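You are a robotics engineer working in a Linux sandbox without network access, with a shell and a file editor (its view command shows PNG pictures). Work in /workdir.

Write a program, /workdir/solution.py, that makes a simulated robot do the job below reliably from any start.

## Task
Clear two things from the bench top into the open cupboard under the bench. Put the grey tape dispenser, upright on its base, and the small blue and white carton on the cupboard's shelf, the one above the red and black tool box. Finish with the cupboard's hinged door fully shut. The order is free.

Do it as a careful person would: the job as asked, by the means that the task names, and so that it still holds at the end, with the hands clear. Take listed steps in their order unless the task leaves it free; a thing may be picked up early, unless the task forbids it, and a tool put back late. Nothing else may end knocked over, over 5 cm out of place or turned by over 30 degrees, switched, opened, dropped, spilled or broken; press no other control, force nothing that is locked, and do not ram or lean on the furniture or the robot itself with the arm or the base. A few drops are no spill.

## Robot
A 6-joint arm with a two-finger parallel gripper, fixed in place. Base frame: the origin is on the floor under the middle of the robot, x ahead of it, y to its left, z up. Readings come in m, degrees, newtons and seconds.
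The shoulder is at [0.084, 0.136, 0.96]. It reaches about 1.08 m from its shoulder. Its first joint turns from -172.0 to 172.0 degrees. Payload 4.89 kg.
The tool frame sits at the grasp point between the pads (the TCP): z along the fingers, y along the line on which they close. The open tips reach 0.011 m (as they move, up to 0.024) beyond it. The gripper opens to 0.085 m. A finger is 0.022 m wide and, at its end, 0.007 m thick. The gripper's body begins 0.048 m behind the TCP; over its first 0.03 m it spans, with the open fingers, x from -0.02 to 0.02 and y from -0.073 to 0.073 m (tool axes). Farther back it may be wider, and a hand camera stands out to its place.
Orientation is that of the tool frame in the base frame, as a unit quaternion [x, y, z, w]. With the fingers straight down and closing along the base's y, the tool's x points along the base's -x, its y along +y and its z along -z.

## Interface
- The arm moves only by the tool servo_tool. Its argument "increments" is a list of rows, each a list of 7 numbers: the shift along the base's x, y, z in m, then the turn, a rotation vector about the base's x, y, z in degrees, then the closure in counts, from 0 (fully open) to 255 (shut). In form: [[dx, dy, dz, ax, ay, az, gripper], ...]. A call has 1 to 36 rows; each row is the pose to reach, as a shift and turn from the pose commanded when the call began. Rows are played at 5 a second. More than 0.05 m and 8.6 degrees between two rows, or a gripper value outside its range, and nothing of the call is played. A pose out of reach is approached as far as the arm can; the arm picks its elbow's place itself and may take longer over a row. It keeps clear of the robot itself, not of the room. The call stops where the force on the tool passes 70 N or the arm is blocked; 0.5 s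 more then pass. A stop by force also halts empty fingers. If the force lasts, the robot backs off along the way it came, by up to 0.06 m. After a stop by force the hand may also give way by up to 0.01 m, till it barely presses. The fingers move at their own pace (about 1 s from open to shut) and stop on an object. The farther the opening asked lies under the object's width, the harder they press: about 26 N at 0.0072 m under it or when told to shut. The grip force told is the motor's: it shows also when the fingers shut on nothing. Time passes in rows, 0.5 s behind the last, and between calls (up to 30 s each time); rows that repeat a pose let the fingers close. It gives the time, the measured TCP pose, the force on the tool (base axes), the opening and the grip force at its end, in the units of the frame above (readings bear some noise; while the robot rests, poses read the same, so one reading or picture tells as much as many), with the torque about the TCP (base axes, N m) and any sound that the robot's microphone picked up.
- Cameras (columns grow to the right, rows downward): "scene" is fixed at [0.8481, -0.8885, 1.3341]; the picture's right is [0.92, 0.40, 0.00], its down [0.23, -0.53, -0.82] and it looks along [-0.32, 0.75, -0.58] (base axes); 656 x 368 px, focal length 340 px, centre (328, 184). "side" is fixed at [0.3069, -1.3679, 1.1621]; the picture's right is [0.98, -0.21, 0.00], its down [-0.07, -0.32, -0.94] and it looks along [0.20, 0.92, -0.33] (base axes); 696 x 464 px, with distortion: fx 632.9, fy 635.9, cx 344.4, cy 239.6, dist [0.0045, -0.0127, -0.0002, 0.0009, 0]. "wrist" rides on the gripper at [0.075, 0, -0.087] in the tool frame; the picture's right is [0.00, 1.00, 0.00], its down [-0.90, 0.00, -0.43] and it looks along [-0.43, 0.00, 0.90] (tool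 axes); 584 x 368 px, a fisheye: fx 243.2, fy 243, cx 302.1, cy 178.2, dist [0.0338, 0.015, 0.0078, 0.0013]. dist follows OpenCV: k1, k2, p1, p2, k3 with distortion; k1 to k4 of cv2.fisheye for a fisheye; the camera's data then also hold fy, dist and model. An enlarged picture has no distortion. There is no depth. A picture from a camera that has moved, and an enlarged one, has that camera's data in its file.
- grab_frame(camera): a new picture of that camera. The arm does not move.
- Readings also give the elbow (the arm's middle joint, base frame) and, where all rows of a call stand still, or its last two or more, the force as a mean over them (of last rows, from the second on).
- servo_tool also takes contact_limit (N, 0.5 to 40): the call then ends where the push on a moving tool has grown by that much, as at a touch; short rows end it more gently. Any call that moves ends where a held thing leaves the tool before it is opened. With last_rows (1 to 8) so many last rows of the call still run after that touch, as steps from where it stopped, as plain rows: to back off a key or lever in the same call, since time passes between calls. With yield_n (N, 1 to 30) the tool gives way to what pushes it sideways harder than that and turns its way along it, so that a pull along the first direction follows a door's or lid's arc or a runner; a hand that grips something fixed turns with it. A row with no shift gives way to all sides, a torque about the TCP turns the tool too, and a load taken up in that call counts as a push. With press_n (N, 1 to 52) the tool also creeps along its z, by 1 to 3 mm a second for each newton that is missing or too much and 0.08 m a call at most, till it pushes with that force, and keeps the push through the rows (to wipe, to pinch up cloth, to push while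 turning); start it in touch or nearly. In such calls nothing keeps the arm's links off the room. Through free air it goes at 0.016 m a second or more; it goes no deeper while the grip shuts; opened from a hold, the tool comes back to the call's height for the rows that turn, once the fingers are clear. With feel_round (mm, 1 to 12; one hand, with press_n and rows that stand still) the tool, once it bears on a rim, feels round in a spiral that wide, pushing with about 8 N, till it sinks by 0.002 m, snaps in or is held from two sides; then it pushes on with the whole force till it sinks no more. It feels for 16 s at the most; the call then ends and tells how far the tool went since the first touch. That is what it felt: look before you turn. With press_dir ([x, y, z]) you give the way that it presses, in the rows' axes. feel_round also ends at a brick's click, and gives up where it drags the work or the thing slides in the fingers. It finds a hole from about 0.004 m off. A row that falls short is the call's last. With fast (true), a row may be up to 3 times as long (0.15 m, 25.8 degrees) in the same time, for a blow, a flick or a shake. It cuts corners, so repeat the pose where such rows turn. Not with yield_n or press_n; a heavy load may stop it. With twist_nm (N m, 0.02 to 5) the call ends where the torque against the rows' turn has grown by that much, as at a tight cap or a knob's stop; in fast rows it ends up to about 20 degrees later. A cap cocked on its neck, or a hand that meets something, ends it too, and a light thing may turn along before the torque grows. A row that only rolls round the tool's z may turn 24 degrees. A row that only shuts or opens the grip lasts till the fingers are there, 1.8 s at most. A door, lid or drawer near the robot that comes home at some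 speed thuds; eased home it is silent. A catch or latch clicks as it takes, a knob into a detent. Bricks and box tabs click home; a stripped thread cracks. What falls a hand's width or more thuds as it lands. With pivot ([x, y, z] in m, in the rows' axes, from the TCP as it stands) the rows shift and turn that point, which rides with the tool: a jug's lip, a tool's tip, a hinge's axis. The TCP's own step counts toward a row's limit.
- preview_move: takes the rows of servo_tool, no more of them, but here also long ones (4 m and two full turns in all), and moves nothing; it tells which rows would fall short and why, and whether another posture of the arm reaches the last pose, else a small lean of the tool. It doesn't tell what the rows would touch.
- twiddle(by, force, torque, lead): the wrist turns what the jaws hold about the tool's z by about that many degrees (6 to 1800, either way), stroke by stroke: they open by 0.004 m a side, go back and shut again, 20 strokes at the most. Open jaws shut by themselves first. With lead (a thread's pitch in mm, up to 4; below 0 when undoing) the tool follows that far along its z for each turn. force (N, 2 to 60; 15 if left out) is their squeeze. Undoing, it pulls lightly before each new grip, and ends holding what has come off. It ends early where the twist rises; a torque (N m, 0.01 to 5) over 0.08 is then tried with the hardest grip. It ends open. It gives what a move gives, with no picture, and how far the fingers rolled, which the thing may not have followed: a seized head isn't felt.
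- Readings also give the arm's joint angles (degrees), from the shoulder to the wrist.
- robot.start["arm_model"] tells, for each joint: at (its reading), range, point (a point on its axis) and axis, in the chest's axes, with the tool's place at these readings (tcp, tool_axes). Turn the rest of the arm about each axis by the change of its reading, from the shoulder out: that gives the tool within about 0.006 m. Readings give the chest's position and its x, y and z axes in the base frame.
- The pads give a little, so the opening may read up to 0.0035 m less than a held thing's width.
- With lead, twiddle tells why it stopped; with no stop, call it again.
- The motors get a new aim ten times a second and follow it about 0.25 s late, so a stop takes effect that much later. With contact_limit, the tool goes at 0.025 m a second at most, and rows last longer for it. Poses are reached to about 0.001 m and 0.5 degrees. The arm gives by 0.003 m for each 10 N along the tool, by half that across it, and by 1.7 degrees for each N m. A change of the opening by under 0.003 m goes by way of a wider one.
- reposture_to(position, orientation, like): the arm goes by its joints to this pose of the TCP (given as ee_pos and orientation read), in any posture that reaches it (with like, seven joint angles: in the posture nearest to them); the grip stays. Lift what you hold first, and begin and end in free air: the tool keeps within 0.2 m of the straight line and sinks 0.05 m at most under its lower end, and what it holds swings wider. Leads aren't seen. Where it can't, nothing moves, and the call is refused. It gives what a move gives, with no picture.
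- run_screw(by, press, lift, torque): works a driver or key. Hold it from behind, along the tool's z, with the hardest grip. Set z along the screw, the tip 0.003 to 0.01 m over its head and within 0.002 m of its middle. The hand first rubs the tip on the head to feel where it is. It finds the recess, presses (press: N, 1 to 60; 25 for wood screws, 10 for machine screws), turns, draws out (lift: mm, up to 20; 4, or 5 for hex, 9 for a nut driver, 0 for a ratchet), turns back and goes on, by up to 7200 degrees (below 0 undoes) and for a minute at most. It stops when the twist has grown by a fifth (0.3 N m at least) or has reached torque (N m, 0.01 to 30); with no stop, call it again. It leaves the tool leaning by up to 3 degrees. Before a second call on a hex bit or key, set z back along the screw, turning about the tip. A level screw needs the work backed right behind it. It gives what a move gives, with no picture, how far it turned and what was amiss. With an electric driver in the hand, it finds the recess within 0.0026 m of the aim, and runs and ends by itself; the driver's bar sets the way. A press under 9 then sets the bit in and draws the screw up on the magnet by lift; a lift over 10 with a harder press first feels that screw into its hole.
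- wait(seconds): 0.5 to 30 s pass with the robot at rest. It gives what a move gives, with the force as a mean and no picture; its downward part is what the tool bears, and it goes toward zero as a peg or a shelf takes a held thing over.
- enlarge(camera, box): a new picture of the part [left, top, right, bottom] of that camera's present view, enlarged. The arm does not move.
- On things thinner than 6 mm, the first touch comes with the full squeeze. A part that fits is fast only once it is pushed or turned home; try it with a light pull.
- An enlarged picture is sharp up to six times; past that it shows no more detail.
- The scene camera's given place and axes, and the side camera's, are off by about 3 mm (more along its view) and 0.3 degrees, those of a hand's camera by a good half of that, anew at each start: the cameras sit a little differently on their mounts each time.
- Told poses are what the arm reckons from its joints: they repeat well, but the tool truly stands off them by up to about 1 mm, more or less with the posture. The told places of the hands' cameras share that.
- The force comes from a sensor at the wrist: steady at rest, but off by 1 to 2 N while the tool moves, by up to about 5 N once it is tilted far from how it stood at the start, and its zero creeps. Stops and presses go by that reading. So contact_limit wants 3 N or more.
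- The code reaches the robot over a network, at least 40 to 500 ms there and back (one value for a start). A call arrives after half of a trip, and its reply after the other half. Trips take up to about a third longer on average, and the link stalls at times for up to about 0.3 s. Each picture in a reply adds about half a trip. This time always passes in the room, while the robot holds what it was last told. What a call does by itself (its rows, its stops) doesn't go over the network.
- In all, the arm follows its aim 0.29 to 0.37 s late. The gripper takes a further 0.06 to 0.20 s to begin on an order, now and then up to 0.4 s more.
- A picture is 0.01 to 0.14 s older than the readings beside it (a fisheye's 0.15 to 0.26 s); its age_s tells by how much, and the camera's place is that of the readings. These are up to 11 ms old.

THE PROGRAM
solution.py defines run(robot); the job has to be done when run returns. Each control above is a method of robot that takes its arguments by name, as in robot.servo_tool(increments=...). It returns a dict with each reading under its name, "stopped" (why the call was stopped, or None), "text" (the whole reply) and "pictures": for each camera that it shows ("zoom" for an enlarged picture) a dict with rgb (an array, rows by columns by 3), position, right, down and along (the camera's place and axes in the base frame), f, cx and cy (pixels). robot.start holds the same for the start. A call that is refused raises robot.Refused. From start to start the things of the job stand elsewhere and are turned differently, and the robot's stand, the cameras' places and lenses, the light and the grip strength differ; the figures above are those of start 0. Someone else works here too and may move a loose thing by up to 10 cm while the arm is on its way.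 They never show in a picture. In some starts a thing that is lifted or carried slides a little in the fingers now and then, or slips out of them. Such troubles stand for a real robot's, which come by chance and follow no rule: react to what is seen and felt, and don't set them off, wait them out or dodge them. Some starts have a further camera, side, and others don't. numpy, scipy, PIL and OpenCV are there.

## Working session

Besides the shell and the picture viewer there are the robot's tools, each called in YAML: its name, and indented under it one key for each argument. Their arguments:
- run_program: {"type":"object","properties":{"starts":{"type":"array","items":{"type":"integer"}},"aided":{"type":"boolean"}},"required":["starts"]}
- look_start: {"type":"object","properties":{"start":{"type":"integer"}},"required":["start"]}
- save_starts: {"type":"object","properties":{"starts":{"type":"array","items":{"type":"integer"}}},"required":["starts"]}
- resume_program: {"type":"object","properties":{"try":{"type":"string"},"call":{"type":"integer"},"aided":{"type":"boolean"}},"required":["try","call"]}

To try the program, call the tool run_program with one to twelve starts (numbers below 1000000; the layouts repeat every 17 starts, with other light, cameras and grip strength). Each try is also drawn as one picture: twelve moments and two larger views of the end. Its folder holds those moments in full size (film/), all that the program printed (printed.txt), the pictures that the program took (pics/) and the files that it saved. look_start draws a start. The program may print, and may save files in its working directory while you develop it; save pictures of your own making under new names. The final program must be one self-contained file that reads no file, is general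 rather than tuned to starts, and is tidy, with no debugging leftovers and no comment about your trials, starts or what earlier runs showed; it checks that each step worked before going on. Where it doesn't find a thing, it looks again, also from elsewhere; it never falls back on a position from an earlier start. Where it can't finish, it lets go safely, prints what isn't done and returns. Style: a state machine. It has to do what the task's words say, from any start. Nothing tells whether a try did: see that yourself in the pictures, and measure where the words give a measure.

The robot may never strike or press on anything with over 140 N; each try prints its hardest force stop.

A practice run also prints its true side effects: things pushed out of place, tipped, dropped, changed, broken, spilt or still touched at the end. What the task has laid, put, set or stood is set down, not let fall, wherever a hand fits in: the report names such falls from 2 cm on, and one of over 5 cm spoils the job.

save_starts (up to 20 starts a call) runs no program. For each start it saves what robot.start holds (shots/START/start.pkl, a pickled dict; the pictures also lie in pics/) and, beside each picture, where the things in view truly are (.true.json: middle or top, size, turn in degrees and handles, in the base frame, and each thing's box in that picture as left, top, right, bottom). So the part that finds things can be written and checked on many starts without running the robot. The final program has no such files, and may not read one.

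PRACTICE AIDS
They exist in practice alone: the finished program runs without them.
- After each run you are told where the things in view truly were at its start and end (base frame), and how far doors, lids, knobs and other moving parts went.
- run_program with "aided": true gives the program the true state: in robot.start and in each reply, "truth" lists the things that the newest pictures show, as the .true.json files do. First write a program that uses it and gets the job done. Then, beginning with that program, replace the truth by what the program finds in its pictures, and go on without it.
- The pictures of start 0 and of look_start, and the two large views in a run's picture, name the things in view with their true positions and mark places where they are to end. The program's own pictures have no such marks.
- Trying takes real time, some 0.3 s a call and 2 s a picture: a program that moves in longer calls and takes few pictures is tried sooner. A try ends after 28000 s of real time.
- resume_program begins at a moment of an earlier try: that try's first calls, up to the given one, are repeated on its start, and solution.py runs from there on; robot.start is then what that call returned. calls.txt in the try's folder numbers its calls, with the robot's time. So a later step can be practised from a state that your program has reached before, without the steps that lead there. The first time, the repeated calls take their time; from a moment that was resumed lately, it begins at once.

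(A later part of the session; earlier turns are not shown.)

View /tmp/m_scene0.png

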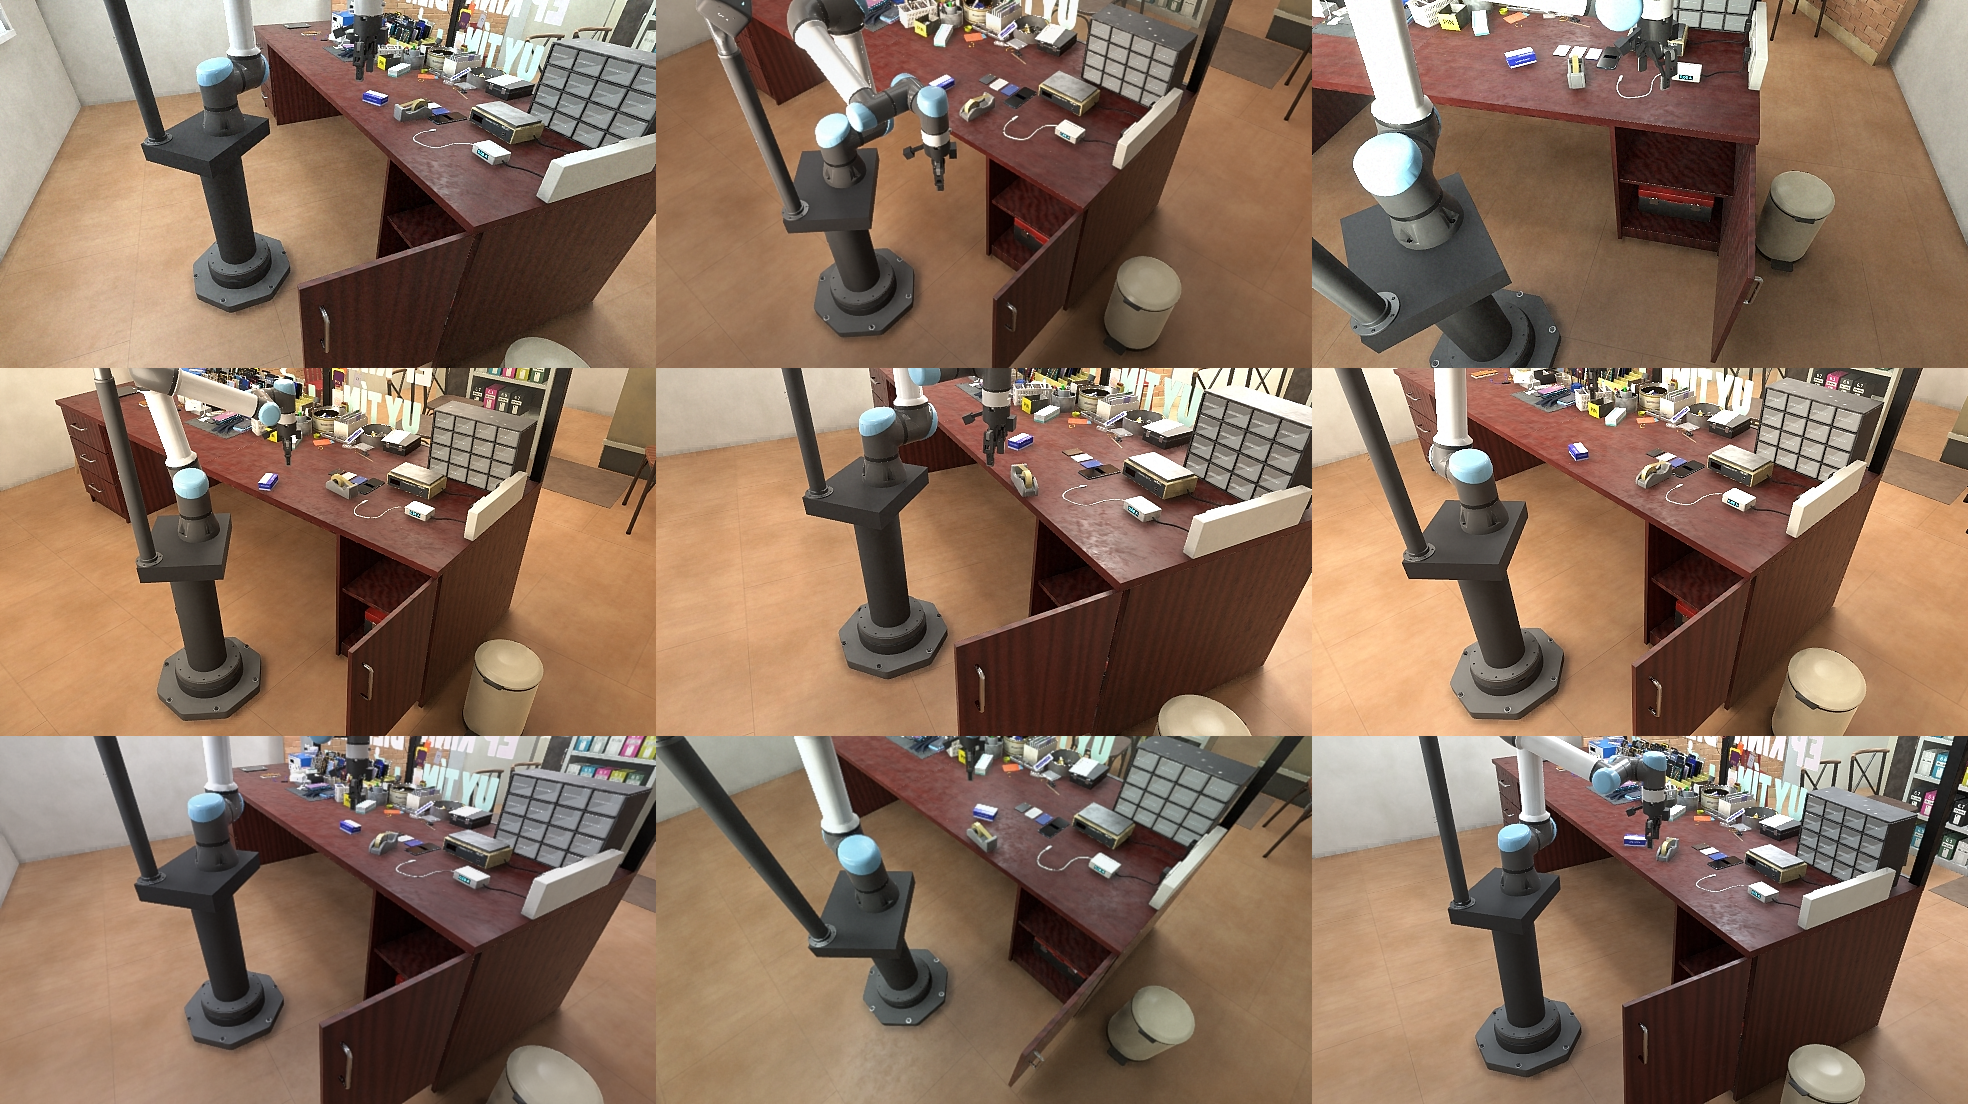

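View /tmp/m_wrist0.png

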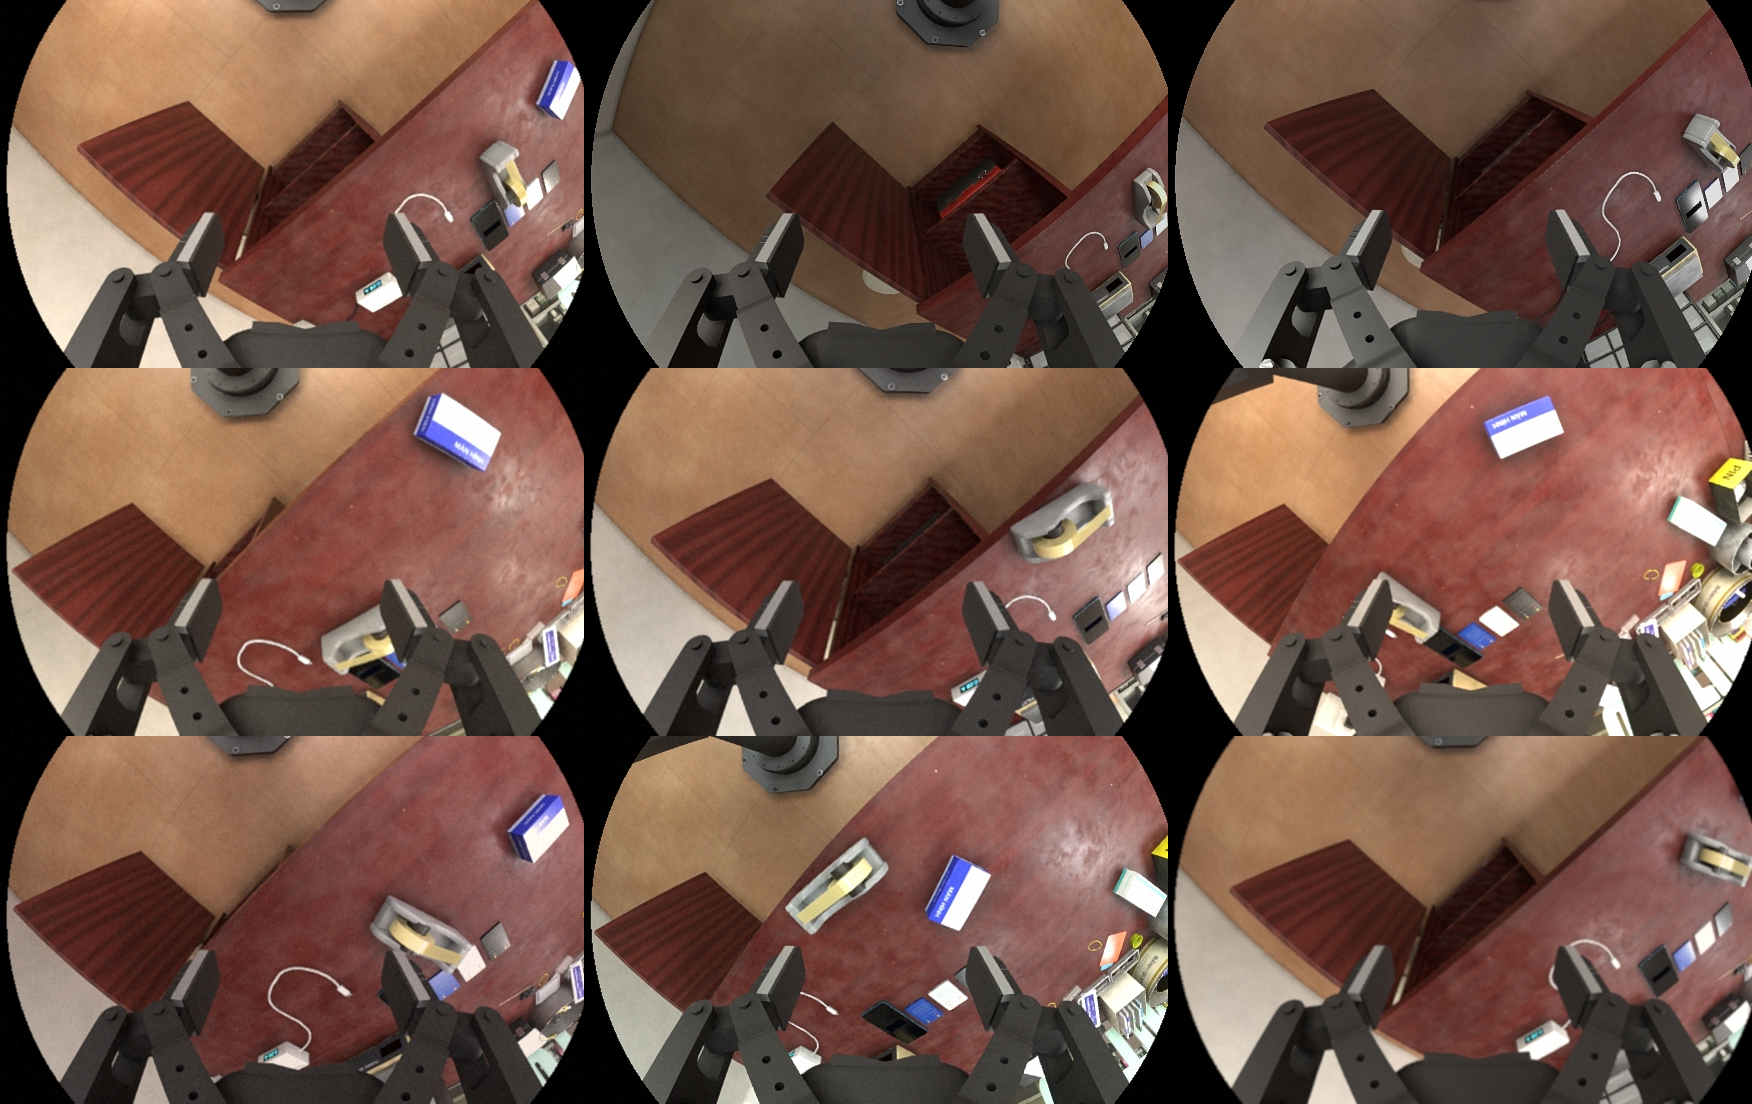

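View /tmp/m_scene1.png

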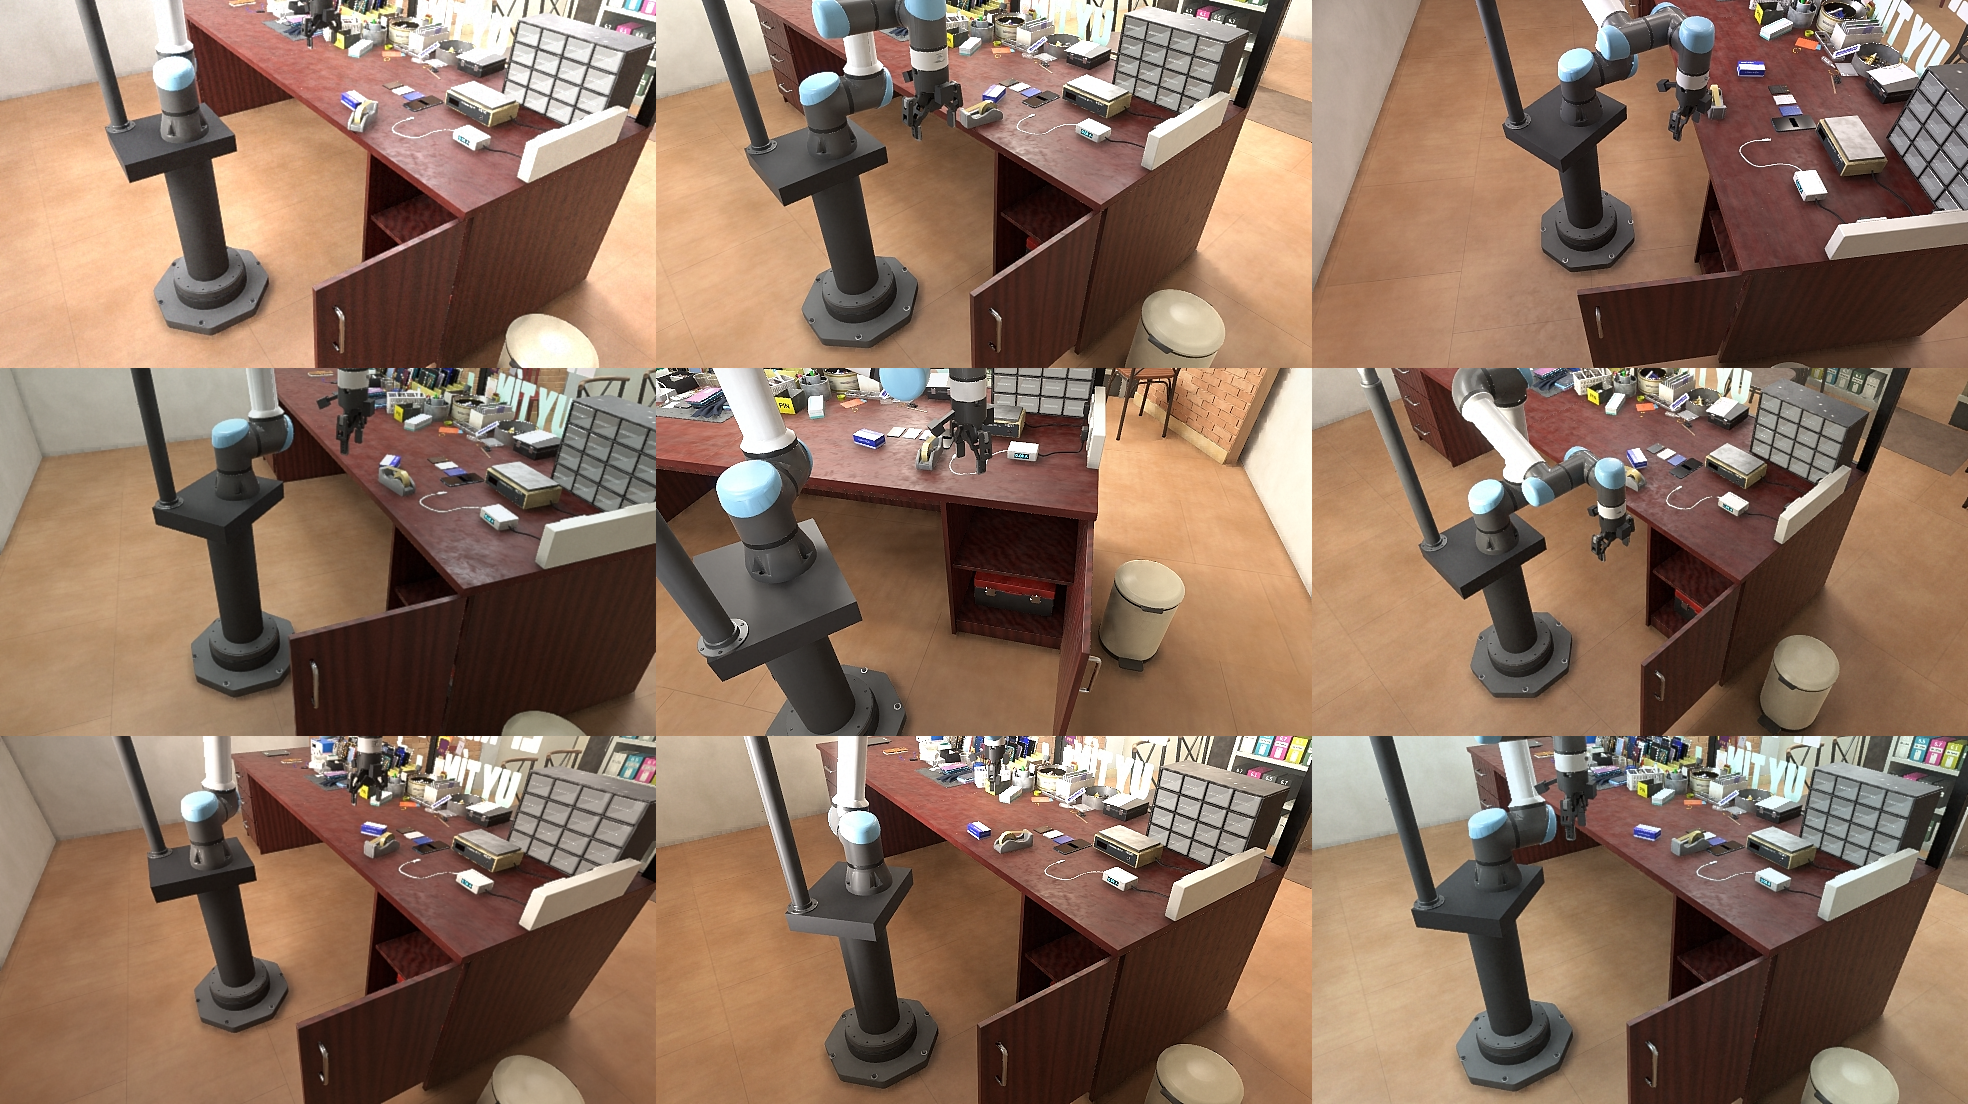

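look_start:
  start: 10

```text
clock: 0.0
ee_pos: [0.558, 0.0547, 1.0605]
orientation: [0.0, 1.0, 0.0, 0.0]
contact_force: [0.0, 0.0, 0.0]
wrist_torque: [0.0, 0.0, 0.0]
grip_width: 0.0853
gripper_force: 0.0
joint angles: [-9.3, -0.1, 0.0, 102.2, 102.1, 90.0, -9.3]
elbow: [0.0609, 0.007, 1.3849]
chest position: [-0.0001, -0.0001, 0.9598]
chest axes: [[1.0, 0.0, 0.0], [0.0, 1.0, 0.0], [0.0, 0.0, 1.0]]
pictures: runs/002_start10/pics/000_scene.png, runs/002_start10/pics/000_wrist.png, runs/002_start10/pics/000_side.png
```

View /workdir/runs/002_start10/pics/000_side.png

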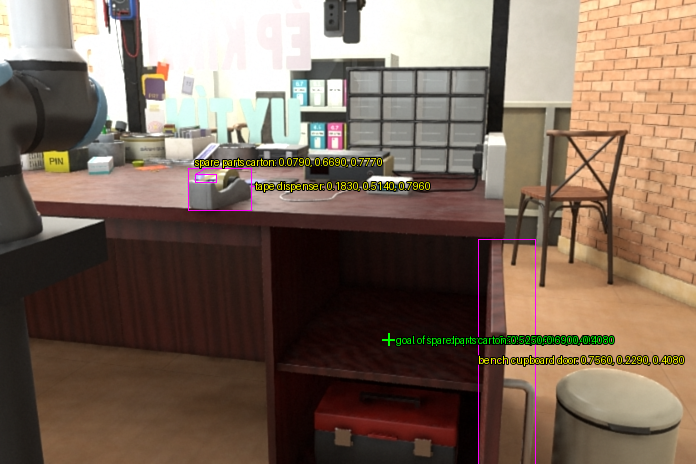

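```bash
mkdir -p /workdir/dev; cd /workdir/dev; cat > util.py <<'EOF'
import pickle,json,glob,numpy as np,cv2
from PIL import Image
def load(s):
    d=pickle.load(open(f'/workdir/shots/{s}/start.pkl','rb'))
    T={}
    for f in glob.glob(f'/workdir/shots/{s}/pics/*.true.json'):
        for t in json.load(open(f))['things']: T[t['name']]=t
    return d,T
def bench_truth(T):
    D=T['bench cupboard door']; p=np.array(D['pivot'][:2]); c=np.array(D['centre'][:2])
    a=np.degrees(np.arctan2(*(c-p)[::-1]))+2.1+180-D['now']
    a=(a+180)%360-180
    return p,np.radians(round(a/15)*15)
def b2w(P,p,yaw):
    c,s=np.cos(yaw),np.sin(yaw); R=np.array([[c,-s,0],[s,c,0],[0,0,1]])
    return np.asarray(P,float)@R.T+[p[0],p[1],0]
def project(pic,P):
    A=np.array([pic['right'],pic['down'],pic['along']]); X=(np.asarray(P,float)-pic['position'])@A.T
    f=np.array([pic['f'],pic.get('fy',pic['f'])]); c=np.array([pic['cx'],pic['cy']])
    if pic.get('model')=='fisheye':
        r=np.hypot(X[...,0],X[...,1])+1e-12; t=np.arctan2(r,X[...,2]); k=pic['dist']
        td=t*(1+k[0]*t**2+k[1]*t**4+k[2]*t**6+k[3]*t**8)
        return X[...,:2]*(td/r)[...,None]*f+c
    x=X[...,:2]/np.maximum(X[...,2:],1e-3)
    if pic.get('model')=='radial':
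        k1,k2,p1,p2,k3=pic['dist']; r2=np.minimum((x**2).sum(-1),1.5); a,b=x[...,0],x[...,1]
        g=1+k1*r2+k2*r2**2+k3*r2**3
        x=np.stack([a*g+2*p1*a*b+p2*(r2+2*a*a),b*g+p1*(r2+2*b*b)+2*p2*a*b],-1)
    return x*f+c
def box_edges(lo,hi):
    E=[]
    for ax in range(3):
        o=[a for a in range(3) if a!=ax]
        for i in (lo,hi):
            for j in (lo,hi):
                a=np.zeros(3);a[o[0]]=i[o[0]];a[o[1]]=j[o[1]];b=a.copy();a[ax]=lo[ax];b[ax]=hi[ax];E.append((a,b))
    return E
def rectify(pic,P):
    uv=project(pic,P).astype(np.float32)
    return cv2.remap(pic['rgb'],uv[...,0]-.5,uv[...,1]-.5,cv2.INTER_CUBIC)
def gamma(im,g=.6): return (255*(im/255.)**g).astype(np.uint8)
EOF
cat > a1.py <<'EOF'
from util import *
out=[]
for s,cam,v0 in [(10,'side',0.018),(6,'side',0.018),(11,'side',0.018)]:
    d,T=load(s);p,yaw=bench_truth(T);pic=d['pictures'][cam]
    u=np.arange(-.55,.1,.001);z=np.arange(.85,0,-.001);U,Z=np.meshgrid(u,z)
    im=gamma(rectify(pic,b2w(np.stack([U,U*0+v0,Z],-1),p,yaw))).copy()
    for uu in np.arange(-.5,.1,.1):
        x=int(round((uu+.55)*1000));cv2.line(im,(x,0),(x,30),(0,255,0));cv2.putText(im,f'{uu:.1f}',(x,40),0,.4,(0,255,0))
    for uu in(-.48,-.462,-.018,0):
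        x=int(round((uu+.55)*1000))
        for y in range(100,800,100):cv2.line(im,(x,y),(x,y+20),(0,255,255))
    for zz in (.76,.726,.408,.39,.09):
        y=int(round((.85-zz)*1000))
        for x in range(0,650,100):cv2.line(im,(x,y),(x+20,y),(0,255,0))
    out.append(im)
Image.fromarray(np.hstack(out)).save('/tmp/a.png')
EOF
python3 a1.py
```

```text
(no output)
```

View /tmp/a.png

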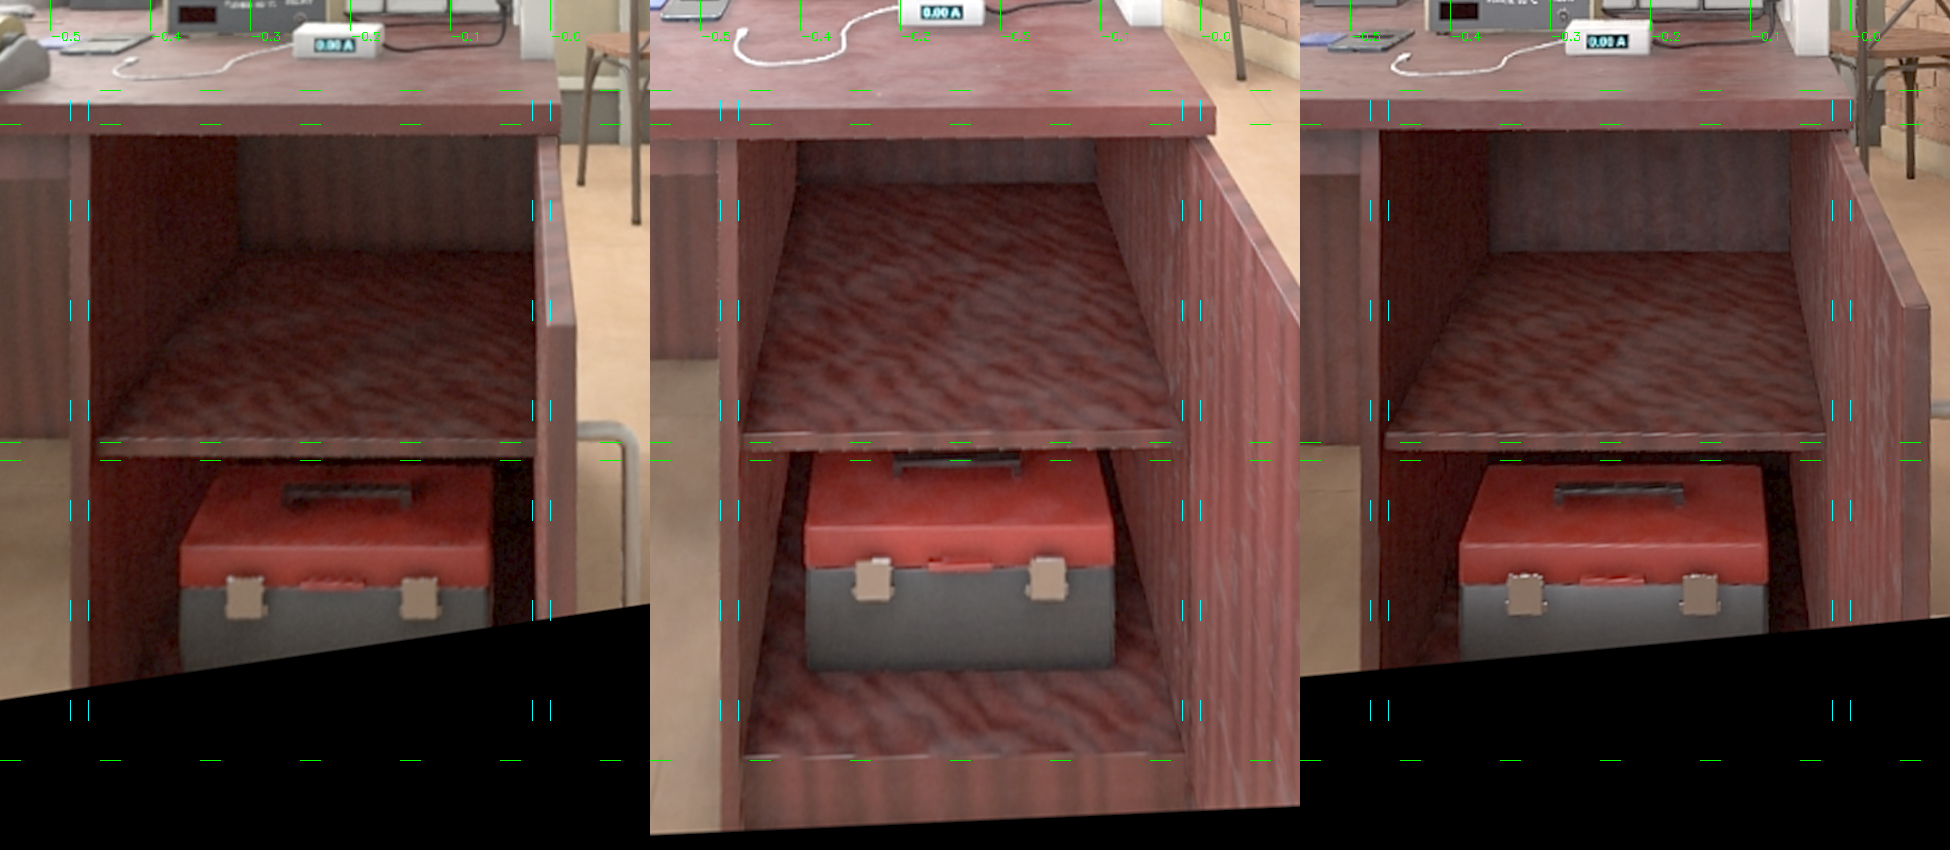

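```bash
cd /workdir/dev; cat > a2.py <<'EOF'
from util import *
out=[]
for s,cam in [(0,'wrist'),(2,'wrist'),(11,'scene'),(1,'scene')]:
    d,T=load(s);p,yaw=bench_truth(T);pic=d['pictures'][cam]
    r=.0016
    u=np.arange(-1.3,.2,r);v=np.arange(.7,-.55,-r);U,V=np.meshgrid(u,v)
    im=gamma(rectify(pic,b2w(np.stack([U,V,U*0+.76],-1),p,yaw)),.8).copy()
    px=lambda a,b:(int(round((a+1.3)/r)),int(round((.7-b)/r)))
    for uu in np.arange(-1.2,.1,.1):
        cv2.line(im,px(uu,-.02),px(uu+.01,-.02),(0,255,0));cv2.putText(im,f'{uu:.1f}',px(uu,-.06),0,.4,(0,255,0))
    for vv in np.arange(0,.7,.1):cv2.line(im,px(.01,vv),px(.01,vv+.02),(0,255,0))
    if cam=='scene':
      for k in range(17):
        _,TT=load(k);pp,yy=bench_truth(TT)
        for n,col in(('tape dispenser',(255,255,0)),('spare parts carton',(0,255,255))):
            c=np.array(TT[n]['centre'][:2])-pp;c=np.array([[np.cos(yy),np.sin(yy)],[-np.sin(yy),np.cos(yy)]])@c
            a=np.radians(TT[n]['yaw'])-yy;e=np.array([np.cos(a),np.sin(a)])*TT[n]['size'][0]/2
            cv2.line(im,px(*(c-e)),px(*(c+e)),col)
            if s==1:print(k,n,c.round(3),round(np.degrees(a)))
    out.append(im)
Image.fromarray(np.vstack([np.hstack(out[:2]),np.hstack(out[2:])])).save('/tmp/a.png')
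EOF
python3 a2.py | paste - -
```

```text
0 tape dispenser [-0.625  0.211] 88	0 spare parts carton [-0.83   0.144] 26
1 tape dispenser [-0.633  0.136] -98	1 spare parts carton [-0.866  0.162] 84
2 tape dispenser [-0.642  0.188] 109	2 spare parts carton [-0.88   0.243] 39
3 tape dispenser [-0.62   0.216] 173	3 spare parts carton [-0.908  0.051] 116
4 tape dispenser [-0.576  0.017] -12	4 spare parts carton [-0.908  0.187] 113
5 tape dispenser [-0.589  0.169] -88	5 spare parts carton [-0.967  0.088] -19
6 tape dispenser [-0.647  0.192] -69	6 spare parts carton [-0.914  0.198] 1
7 tape dispenser [-0.719  0.032] 173	7 spare parts carton [-0.837  0.168] 23
8 tape dispenser [-0.757  0.162] -52	8 spare parts carton [-0.94   0.101] -128
9 tape dispenser [-0.558  0.052] -57	9 spare parts carton [-0.691  0.107] -3
10 tape dispenser [-0.582  0.044] 79	10 spare parts carton [-0.686  0.199] -66
11 tape dispenser [-0.69   0.066] 175	11 spare parts carton [-0.88   0.267] -100
12 tape dispenser [-0.588  0.078] 10	12 spare parts carton [-0.747  0.127] 139
13 tape dispenser [-0.561  0.175] -88	13 spare parts carton [-0.817  0.244] 164
14 tape dispenser [-0.664  0.089] 5	14 spare parts carton [-0.742  0.213] -25
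15 tape dispenser [-0.618  0.129] 102	15 spare parts carton [-0.796  0.199] 33
16 tape dispenser [-0.688  0.132] -97	16 spare parts carton [-0.873  0.089] -3
```

View /tmp/a.png

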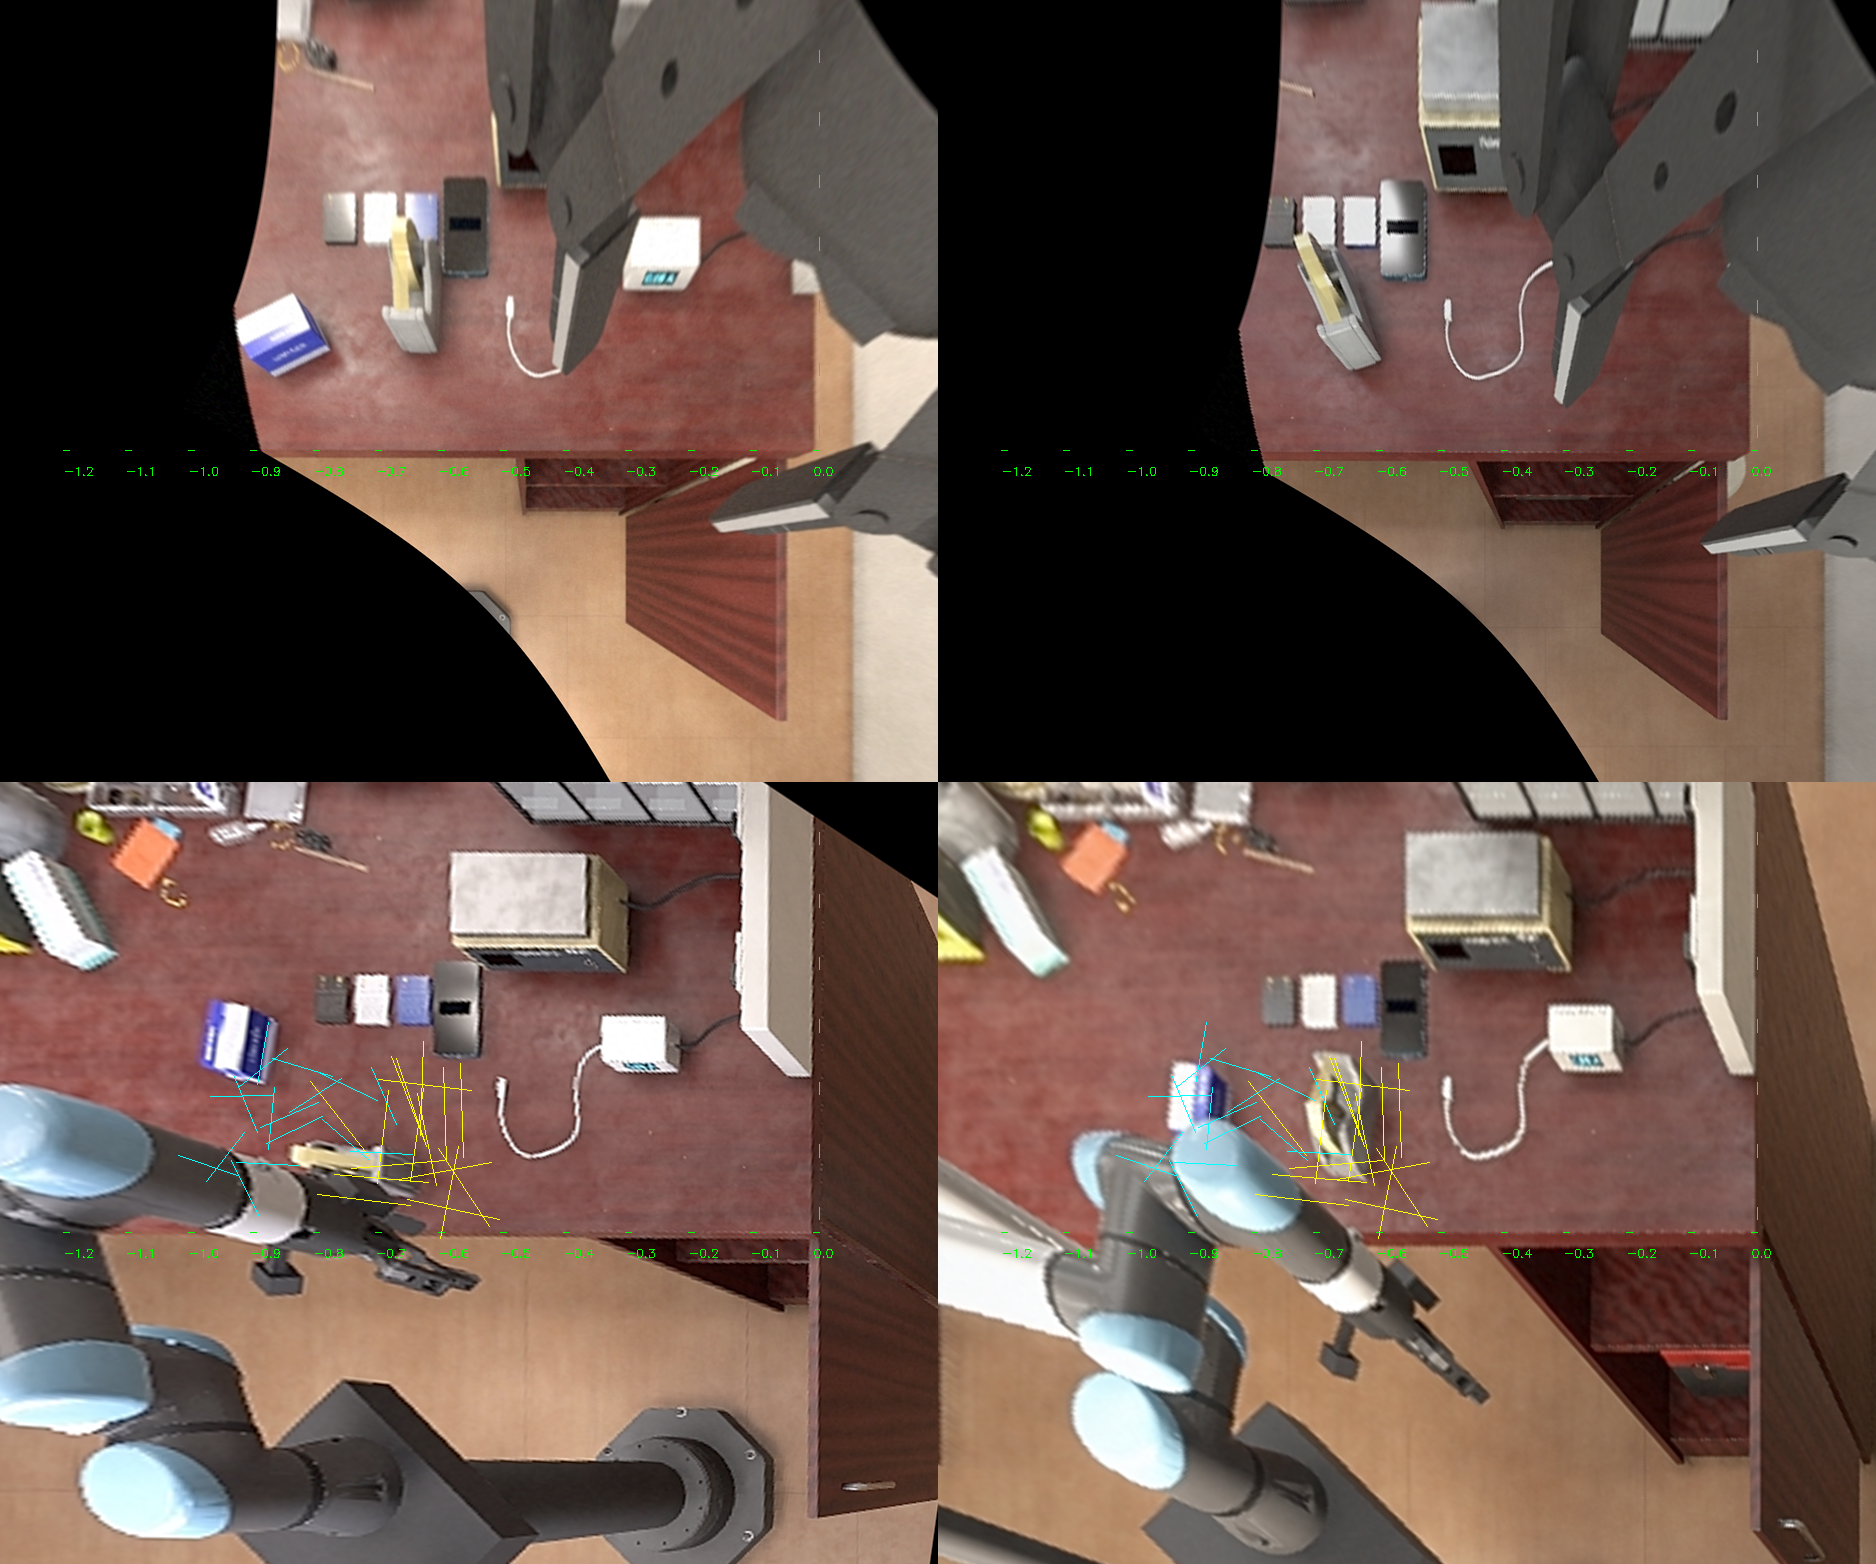

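```bash
cd /workdir/dev; cat > kin.py <<'EOF'
import numpy as np
from scipy.spatial.transform import Rotation
UP = np.array([0.0, 0.0, 1.0])

def level(angle):
    return np.array([np.cos(angle), np.sin(angle), 0.0])

def hand_axes(heading, lean):
    """Tool axes with the camera's side toward `heading`, the fingers leaning that way by `lean`."""
    h = level(heading)
    z = np.sin(lean) * h - np.cos(lean) * UP
    x = np.cos(lean) * h + np.sin(lean) * UP
    return np.column_stack([x, np.cross(z, x), z])

class Arm:
    USED = [0, 1, 3, 4, 5, 6]
    def __init__(self, start):
        model = start["arm_model"]
        point = np.array(model["point"])[self.USED]
        axis = np.array(model["axis"])[self.USED]
        side = axis[1]
        in_plane = lambda d: np.linalg.norm(d - (d @ side) * side)
        self.base = point[0] + start["chest position"]
        self.upper = in_plane(point[2] - point[1])
        self.fore = in_plane(point[3] - point[2])
        self.offset = (point[4] - point[0]) @ side
        self.wrist = abs((point[5] - point[4]) @ axis[4])
        self.hand = (np.array(model["tcp"]) - point[4]) @ axis[5]
        self.low, self.high = np.radians(np.array(model["range"])[self.USED]).T

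    def chain(self, q):
        out, side = level(q[0]), level(q[0] + np.pi / 2)
        ray = lambda a: np.sin(a) * out + np.cos(a) * UP
        elbow = self.base + self.upper * ray(q[1])
        wrist = elbow + self.fore * ray(q[1] + q[2])
        pitch = q[1] + q[2] - q[3]
        link = ray(pitch + np.pi / 2)
        centre = wrist + self.offset * side + self.wrist * link
        z = np.cos(q[4]) * side - np.sin(q[4]) * ray(pitch)
        x = -np.cos(q[5]) * link - np.sin(q[5]) * np.cross(z, link)
        return side, elbow, wrist, link, centre, np.column_stack([x, np.cross(z, x), z])

    def pose(self, q):
        *_, centre, axes = self.chain(q)
        return centre + self.hand * axes[:, 2], axes

    def joints(self, position, axes):
        x, z = axes[:, 0], axes[:, 2]
        centre = position - self.hand * z - self.base
        span = np.hypot(*centre[:2])
        if span <= self.offset: return None
        q0 = np.arctan2(centre[1], centre[0]) - np.arcsin(self.offset / span)
        out, side = level(q0), level(q0 + np.pi / 2)
        q4 = np.arccos(np.clip(z @ side, -1, 1))
        pitch = np.arctan2(-z @ out, -z[2])
        link = np.cos(pitch) * out - np.sin(pitch) * UP
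        wrist = centre - self.wrist * link
        reach = np.hypot(wrist @ out, wrist[2])
        bend = (reach ** 2 - self.upper ** 2 - self.fore ** 2) / (2 * self.upper * self.fore)
        if abs(bend) >= 1: return None
        q2 = np.arccos(bend)
        q1 = np.arctan2(wrist @ out, wrist[2]) - np.arctan2(self.fore * np.sin(q2), self.upper + self.fore * bend)
        q5 = np.arctan2(-np.cross(z, link) @ x, -link @ x)
        return np.array([q0, q1, q2, q1 + q2 - pitch, q4, q5])

class Mover:
    def __init__(s, robot):
        s.robot=robot; s.last=robot.start; s.arm=Arm(robot.start); s.g=0
    @property
    def p(s): return np.array(s.last['ee_pos'])
    @property
    def R(s): return Rotation.from_quat(s.last['orientation']).as_matrix()
    @property
    def q(s): return np.radians(np.array(s.last['joint angles'])[Arm.USED])
    def play(s, poses, **kw):
        for i in range(0,len(poses),36):
            p,R=s.p,s.R
            rows=[[*map(float,P-p),*map(float,Rotation.from_matrix(A@R.T).as_rotvec(degrees=True)),s.g] for P,A in poses[i:i+36]]
            s.last=s.robot.servo_tool(increments=rows,**kw)
            if s.last['stopped']: print('STOP',s.last['text']); return False
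        return True
    def goto(s,P,A):
        q1=s.arm.joints(np.array(P),A); q0=s.arm.joints(s.p,s.R)
        n=2
        while True:
            t=np.linspace(0,1,n+1); t=(t+t*t*(3-2*t))/2
            ps=[s.arm.pose(q0+(q1-q0)*k) for k in t]
            if all(np.linalg.norm(a[0]-b[0])<.045 and Rotation.from_matrix(a[1]@b[1].T).magnitude()<np.radians(8) for a,b in zip(ps,ps[1:])): break
            n+=2
        return s.play(ps[1:])
    def line(s,P,step=.02,**kw):
        p,R=s.p,s.R; n=int(np.ceil(np.linalg.norm(P-p)/step))+1
        return s.play([(p+(P-p)*k/n,R) for k in range(1,n+1)],**kw)
    def grip(s,g):
        s.g=g; return s.play([(s.p,s.R)]*3)
EOF
cat > p1.py <<'EOF'
import pickle
def run(robot):
    m=Mover(robot); out={}
    print(vars(m.arm)); print(np.degrees(m.arm.joints(m.p,m.R)),np.degrees(m.q))
    T={t['name']:t for t in robot.start['truth']}
    side=robot.start['pictures']['side']
    for k,h in enumerate([170,80]):
        m.goto([.45,-.45,1.1],hand_axes(np.radians(h+0 if k==0 else 260),0))
        print(m.last['text'], m.last.keys(), list(m.last['pictures']))
        X=np.array([side['right'],side['down'],side['along']])@(m.p+[0,0,.05]-side['position'])
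        m.goto([.45,-.45,.85],m.R)
        X=np.array([side['right'],side['down'],side['along']])@(m.p+[0,0,.12]-side['position'])
        u,v=X[:2]/X[2]*side['f']+[side['cx'],side['cy']]
        r=robot.enlarge(camera='side',box=[int(u-150),max(0,int(v-120)),int(u+150),int(v+120)])
        print(r['text'])
        out[f'hand{k}']=(r['pictures']['zoom'],m.p,m.R)
        m.goto([.45,-.45,1.1],m.R)
    for name in ('tape dispenser','spare parts carton'):
        c=np.array(T[name]['centre']); yaw=np.radians(T[name]['yaw'])
        views=[(0,0),(yaw+np.pi/2,60),(yaw-np.pi/2,60),(yaw,50),(yaw+np.pi,35)]
        for k,(az,el) in enumerate(views):
            if el==0: az=yaw
            A=hand_axes(az+np.pi,np.radians(25.5-el))
            along=A@np.array([-.43,0,.903]); cam=c-along*.3
            P=cam-A@np.array([.075,0,-.087])
            q=m.arm.joints(P,A)
            print(name,k,P,None if q is None else np.degrees(q).round())
            if q is None or abs(q[5])>3.0: continue
            m.goto(np.r_[m.p[:2],1.05],m.R); m.goto(np.r_[P[:2],1.05],A); m.goto(P,A)
            print('err',m.p-P,Rotation.from_matrix(m.R@A.T).as_rotvec(degrees=True),np.degrees(m.q-q))
            r=robot.grab_frame(camera='wrist'); out[f'{name}{k}']=r['pictures']['wrist']
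            r=robot.enlarge(camera='wrist',box=[222,98,382,258]); out[f'{name}{k}z']=r['pictures']['zoom']
    out['T']=T
    pickle.dump(out,open('out.pkl','wb'))
EOF
cat kin.py p1.py > ../solution.py
python3 - <<'EOF'
from kin import *; from util import *
d,T=load(0);a=Arm(d)
for name in ('tape dispenser','spare parts carton'):
        c=np.array(T[name]['centre']); yaw=np.radians(T[name]['yaw'])
        for k,(az,el) in enumerate([(yaw,0),(yaw+np.pi/2,60),(yaw-np.pi/2,60),(yaw,50),(yaw+np.pi,35)]):
            A=hand_axes(az+np.pi,np.radians(25.5-el))
            along=A@np.array([-.43,0,.903]); cam=c-along*.3
            P=cam-A@np.array([.075,0,-.087])
            for PP in(P,np.r_[P[:2],1.05]):
              q=a.joints(PP,A);print(name,k,PP.round(2),None if q is None else np.degrees(q).round())
for h in (170,260):print(np.degrees(a.joints(np.array([.45,-.45,.85]),hand_axes(np.radians(h),0))))
EOF
```

```text
tape dispenser 0 [0.67 0.47 0.99] None
tape dispenser 0 [0.67 0.47 1.05] None
tape dispenser 1 [0.75 0.34 0.92] [   8.   52.   49.   79.   62. -130.]
tape dispenser 1 [0.75 0.34 1.05] [   8.   51.   30.   60.   62. -130.]
tape dispenser 2 [0.55 0.56 0.92] [ 49.  44.  67. 107. 124.  97.]
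tape dispenser 2 [0.55 0.56 1.05] [ 49.  39.  55.  91. 124.  97.]
tape dispenser 3 [0.56 0.37 0.94] [ 20.  15. 115. 152.  81. -21.]
tape dispenser 3 [0.56 0.37 1.05] [ 20.   7. 106. 135.  81. -21.]
tape dispenser 4 [0.71 0.51 0.97] [ 29.  61.  21.  73.  92. 167.]
tape dispenser 4 [0.71 0.51 1.05] None
spare parts carton 0 [0.49 0.54 0.97] [33. 35. 69. 88. 70. 50.]
spare parts carton 0 [0.49 0.54 1.05] [33. 33. 60. 77. 70. 50.]
spare parts carton 1 [0.41 0.41 0.9 ] [ 24.  11. 135. 170.  65. -42.]
spare parts carton 1 [0.41 0.41 1.05] [ 24.  -7. 123. 142.  65. -42.]
spare parts carton 2 [0.51 0.69 0.9 ] None
spare parts carton 2 [0.51 0.69 1.05] None
spare parts carton 3 [0.34 0.59 0.92] [ 62.  28.  93. 125. 114.  80.]
spare parts carton 3 [0.34 0.59 1.05] [ 62.  22.  82. 108. 114.  80.]
spare parts carton 4 [0.54 0.52 0.95] [  34.   34.   73.  101.   82. -127.]
spare parts carton 4 [0.54 0.52 1.05] [  34.   32.   62.   88.   82. -127.]
[-62.08958569  25.14437533 105.01691552 130.16129084  90.
 -52.08958569]
[ -62.08958569   25.14437533  105.01691552  130.16129084   90.
 -142.08958569]
```

```bash
cd /workdir/dev; sed -i 's/if q is None or abs(q\[5\])>3.0: continue/if q is None or abs(q[5])>2.8: continue/; s/if el==0: az=yaw$/if el==0: az=yaw+np.pi/; s/(yaw+np.pi,35)\]/(yaw+np.pi\/2,0.1)]/' p1.py; cat kin.py p1.py > ../solution.py
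```

```text
(no output)
```

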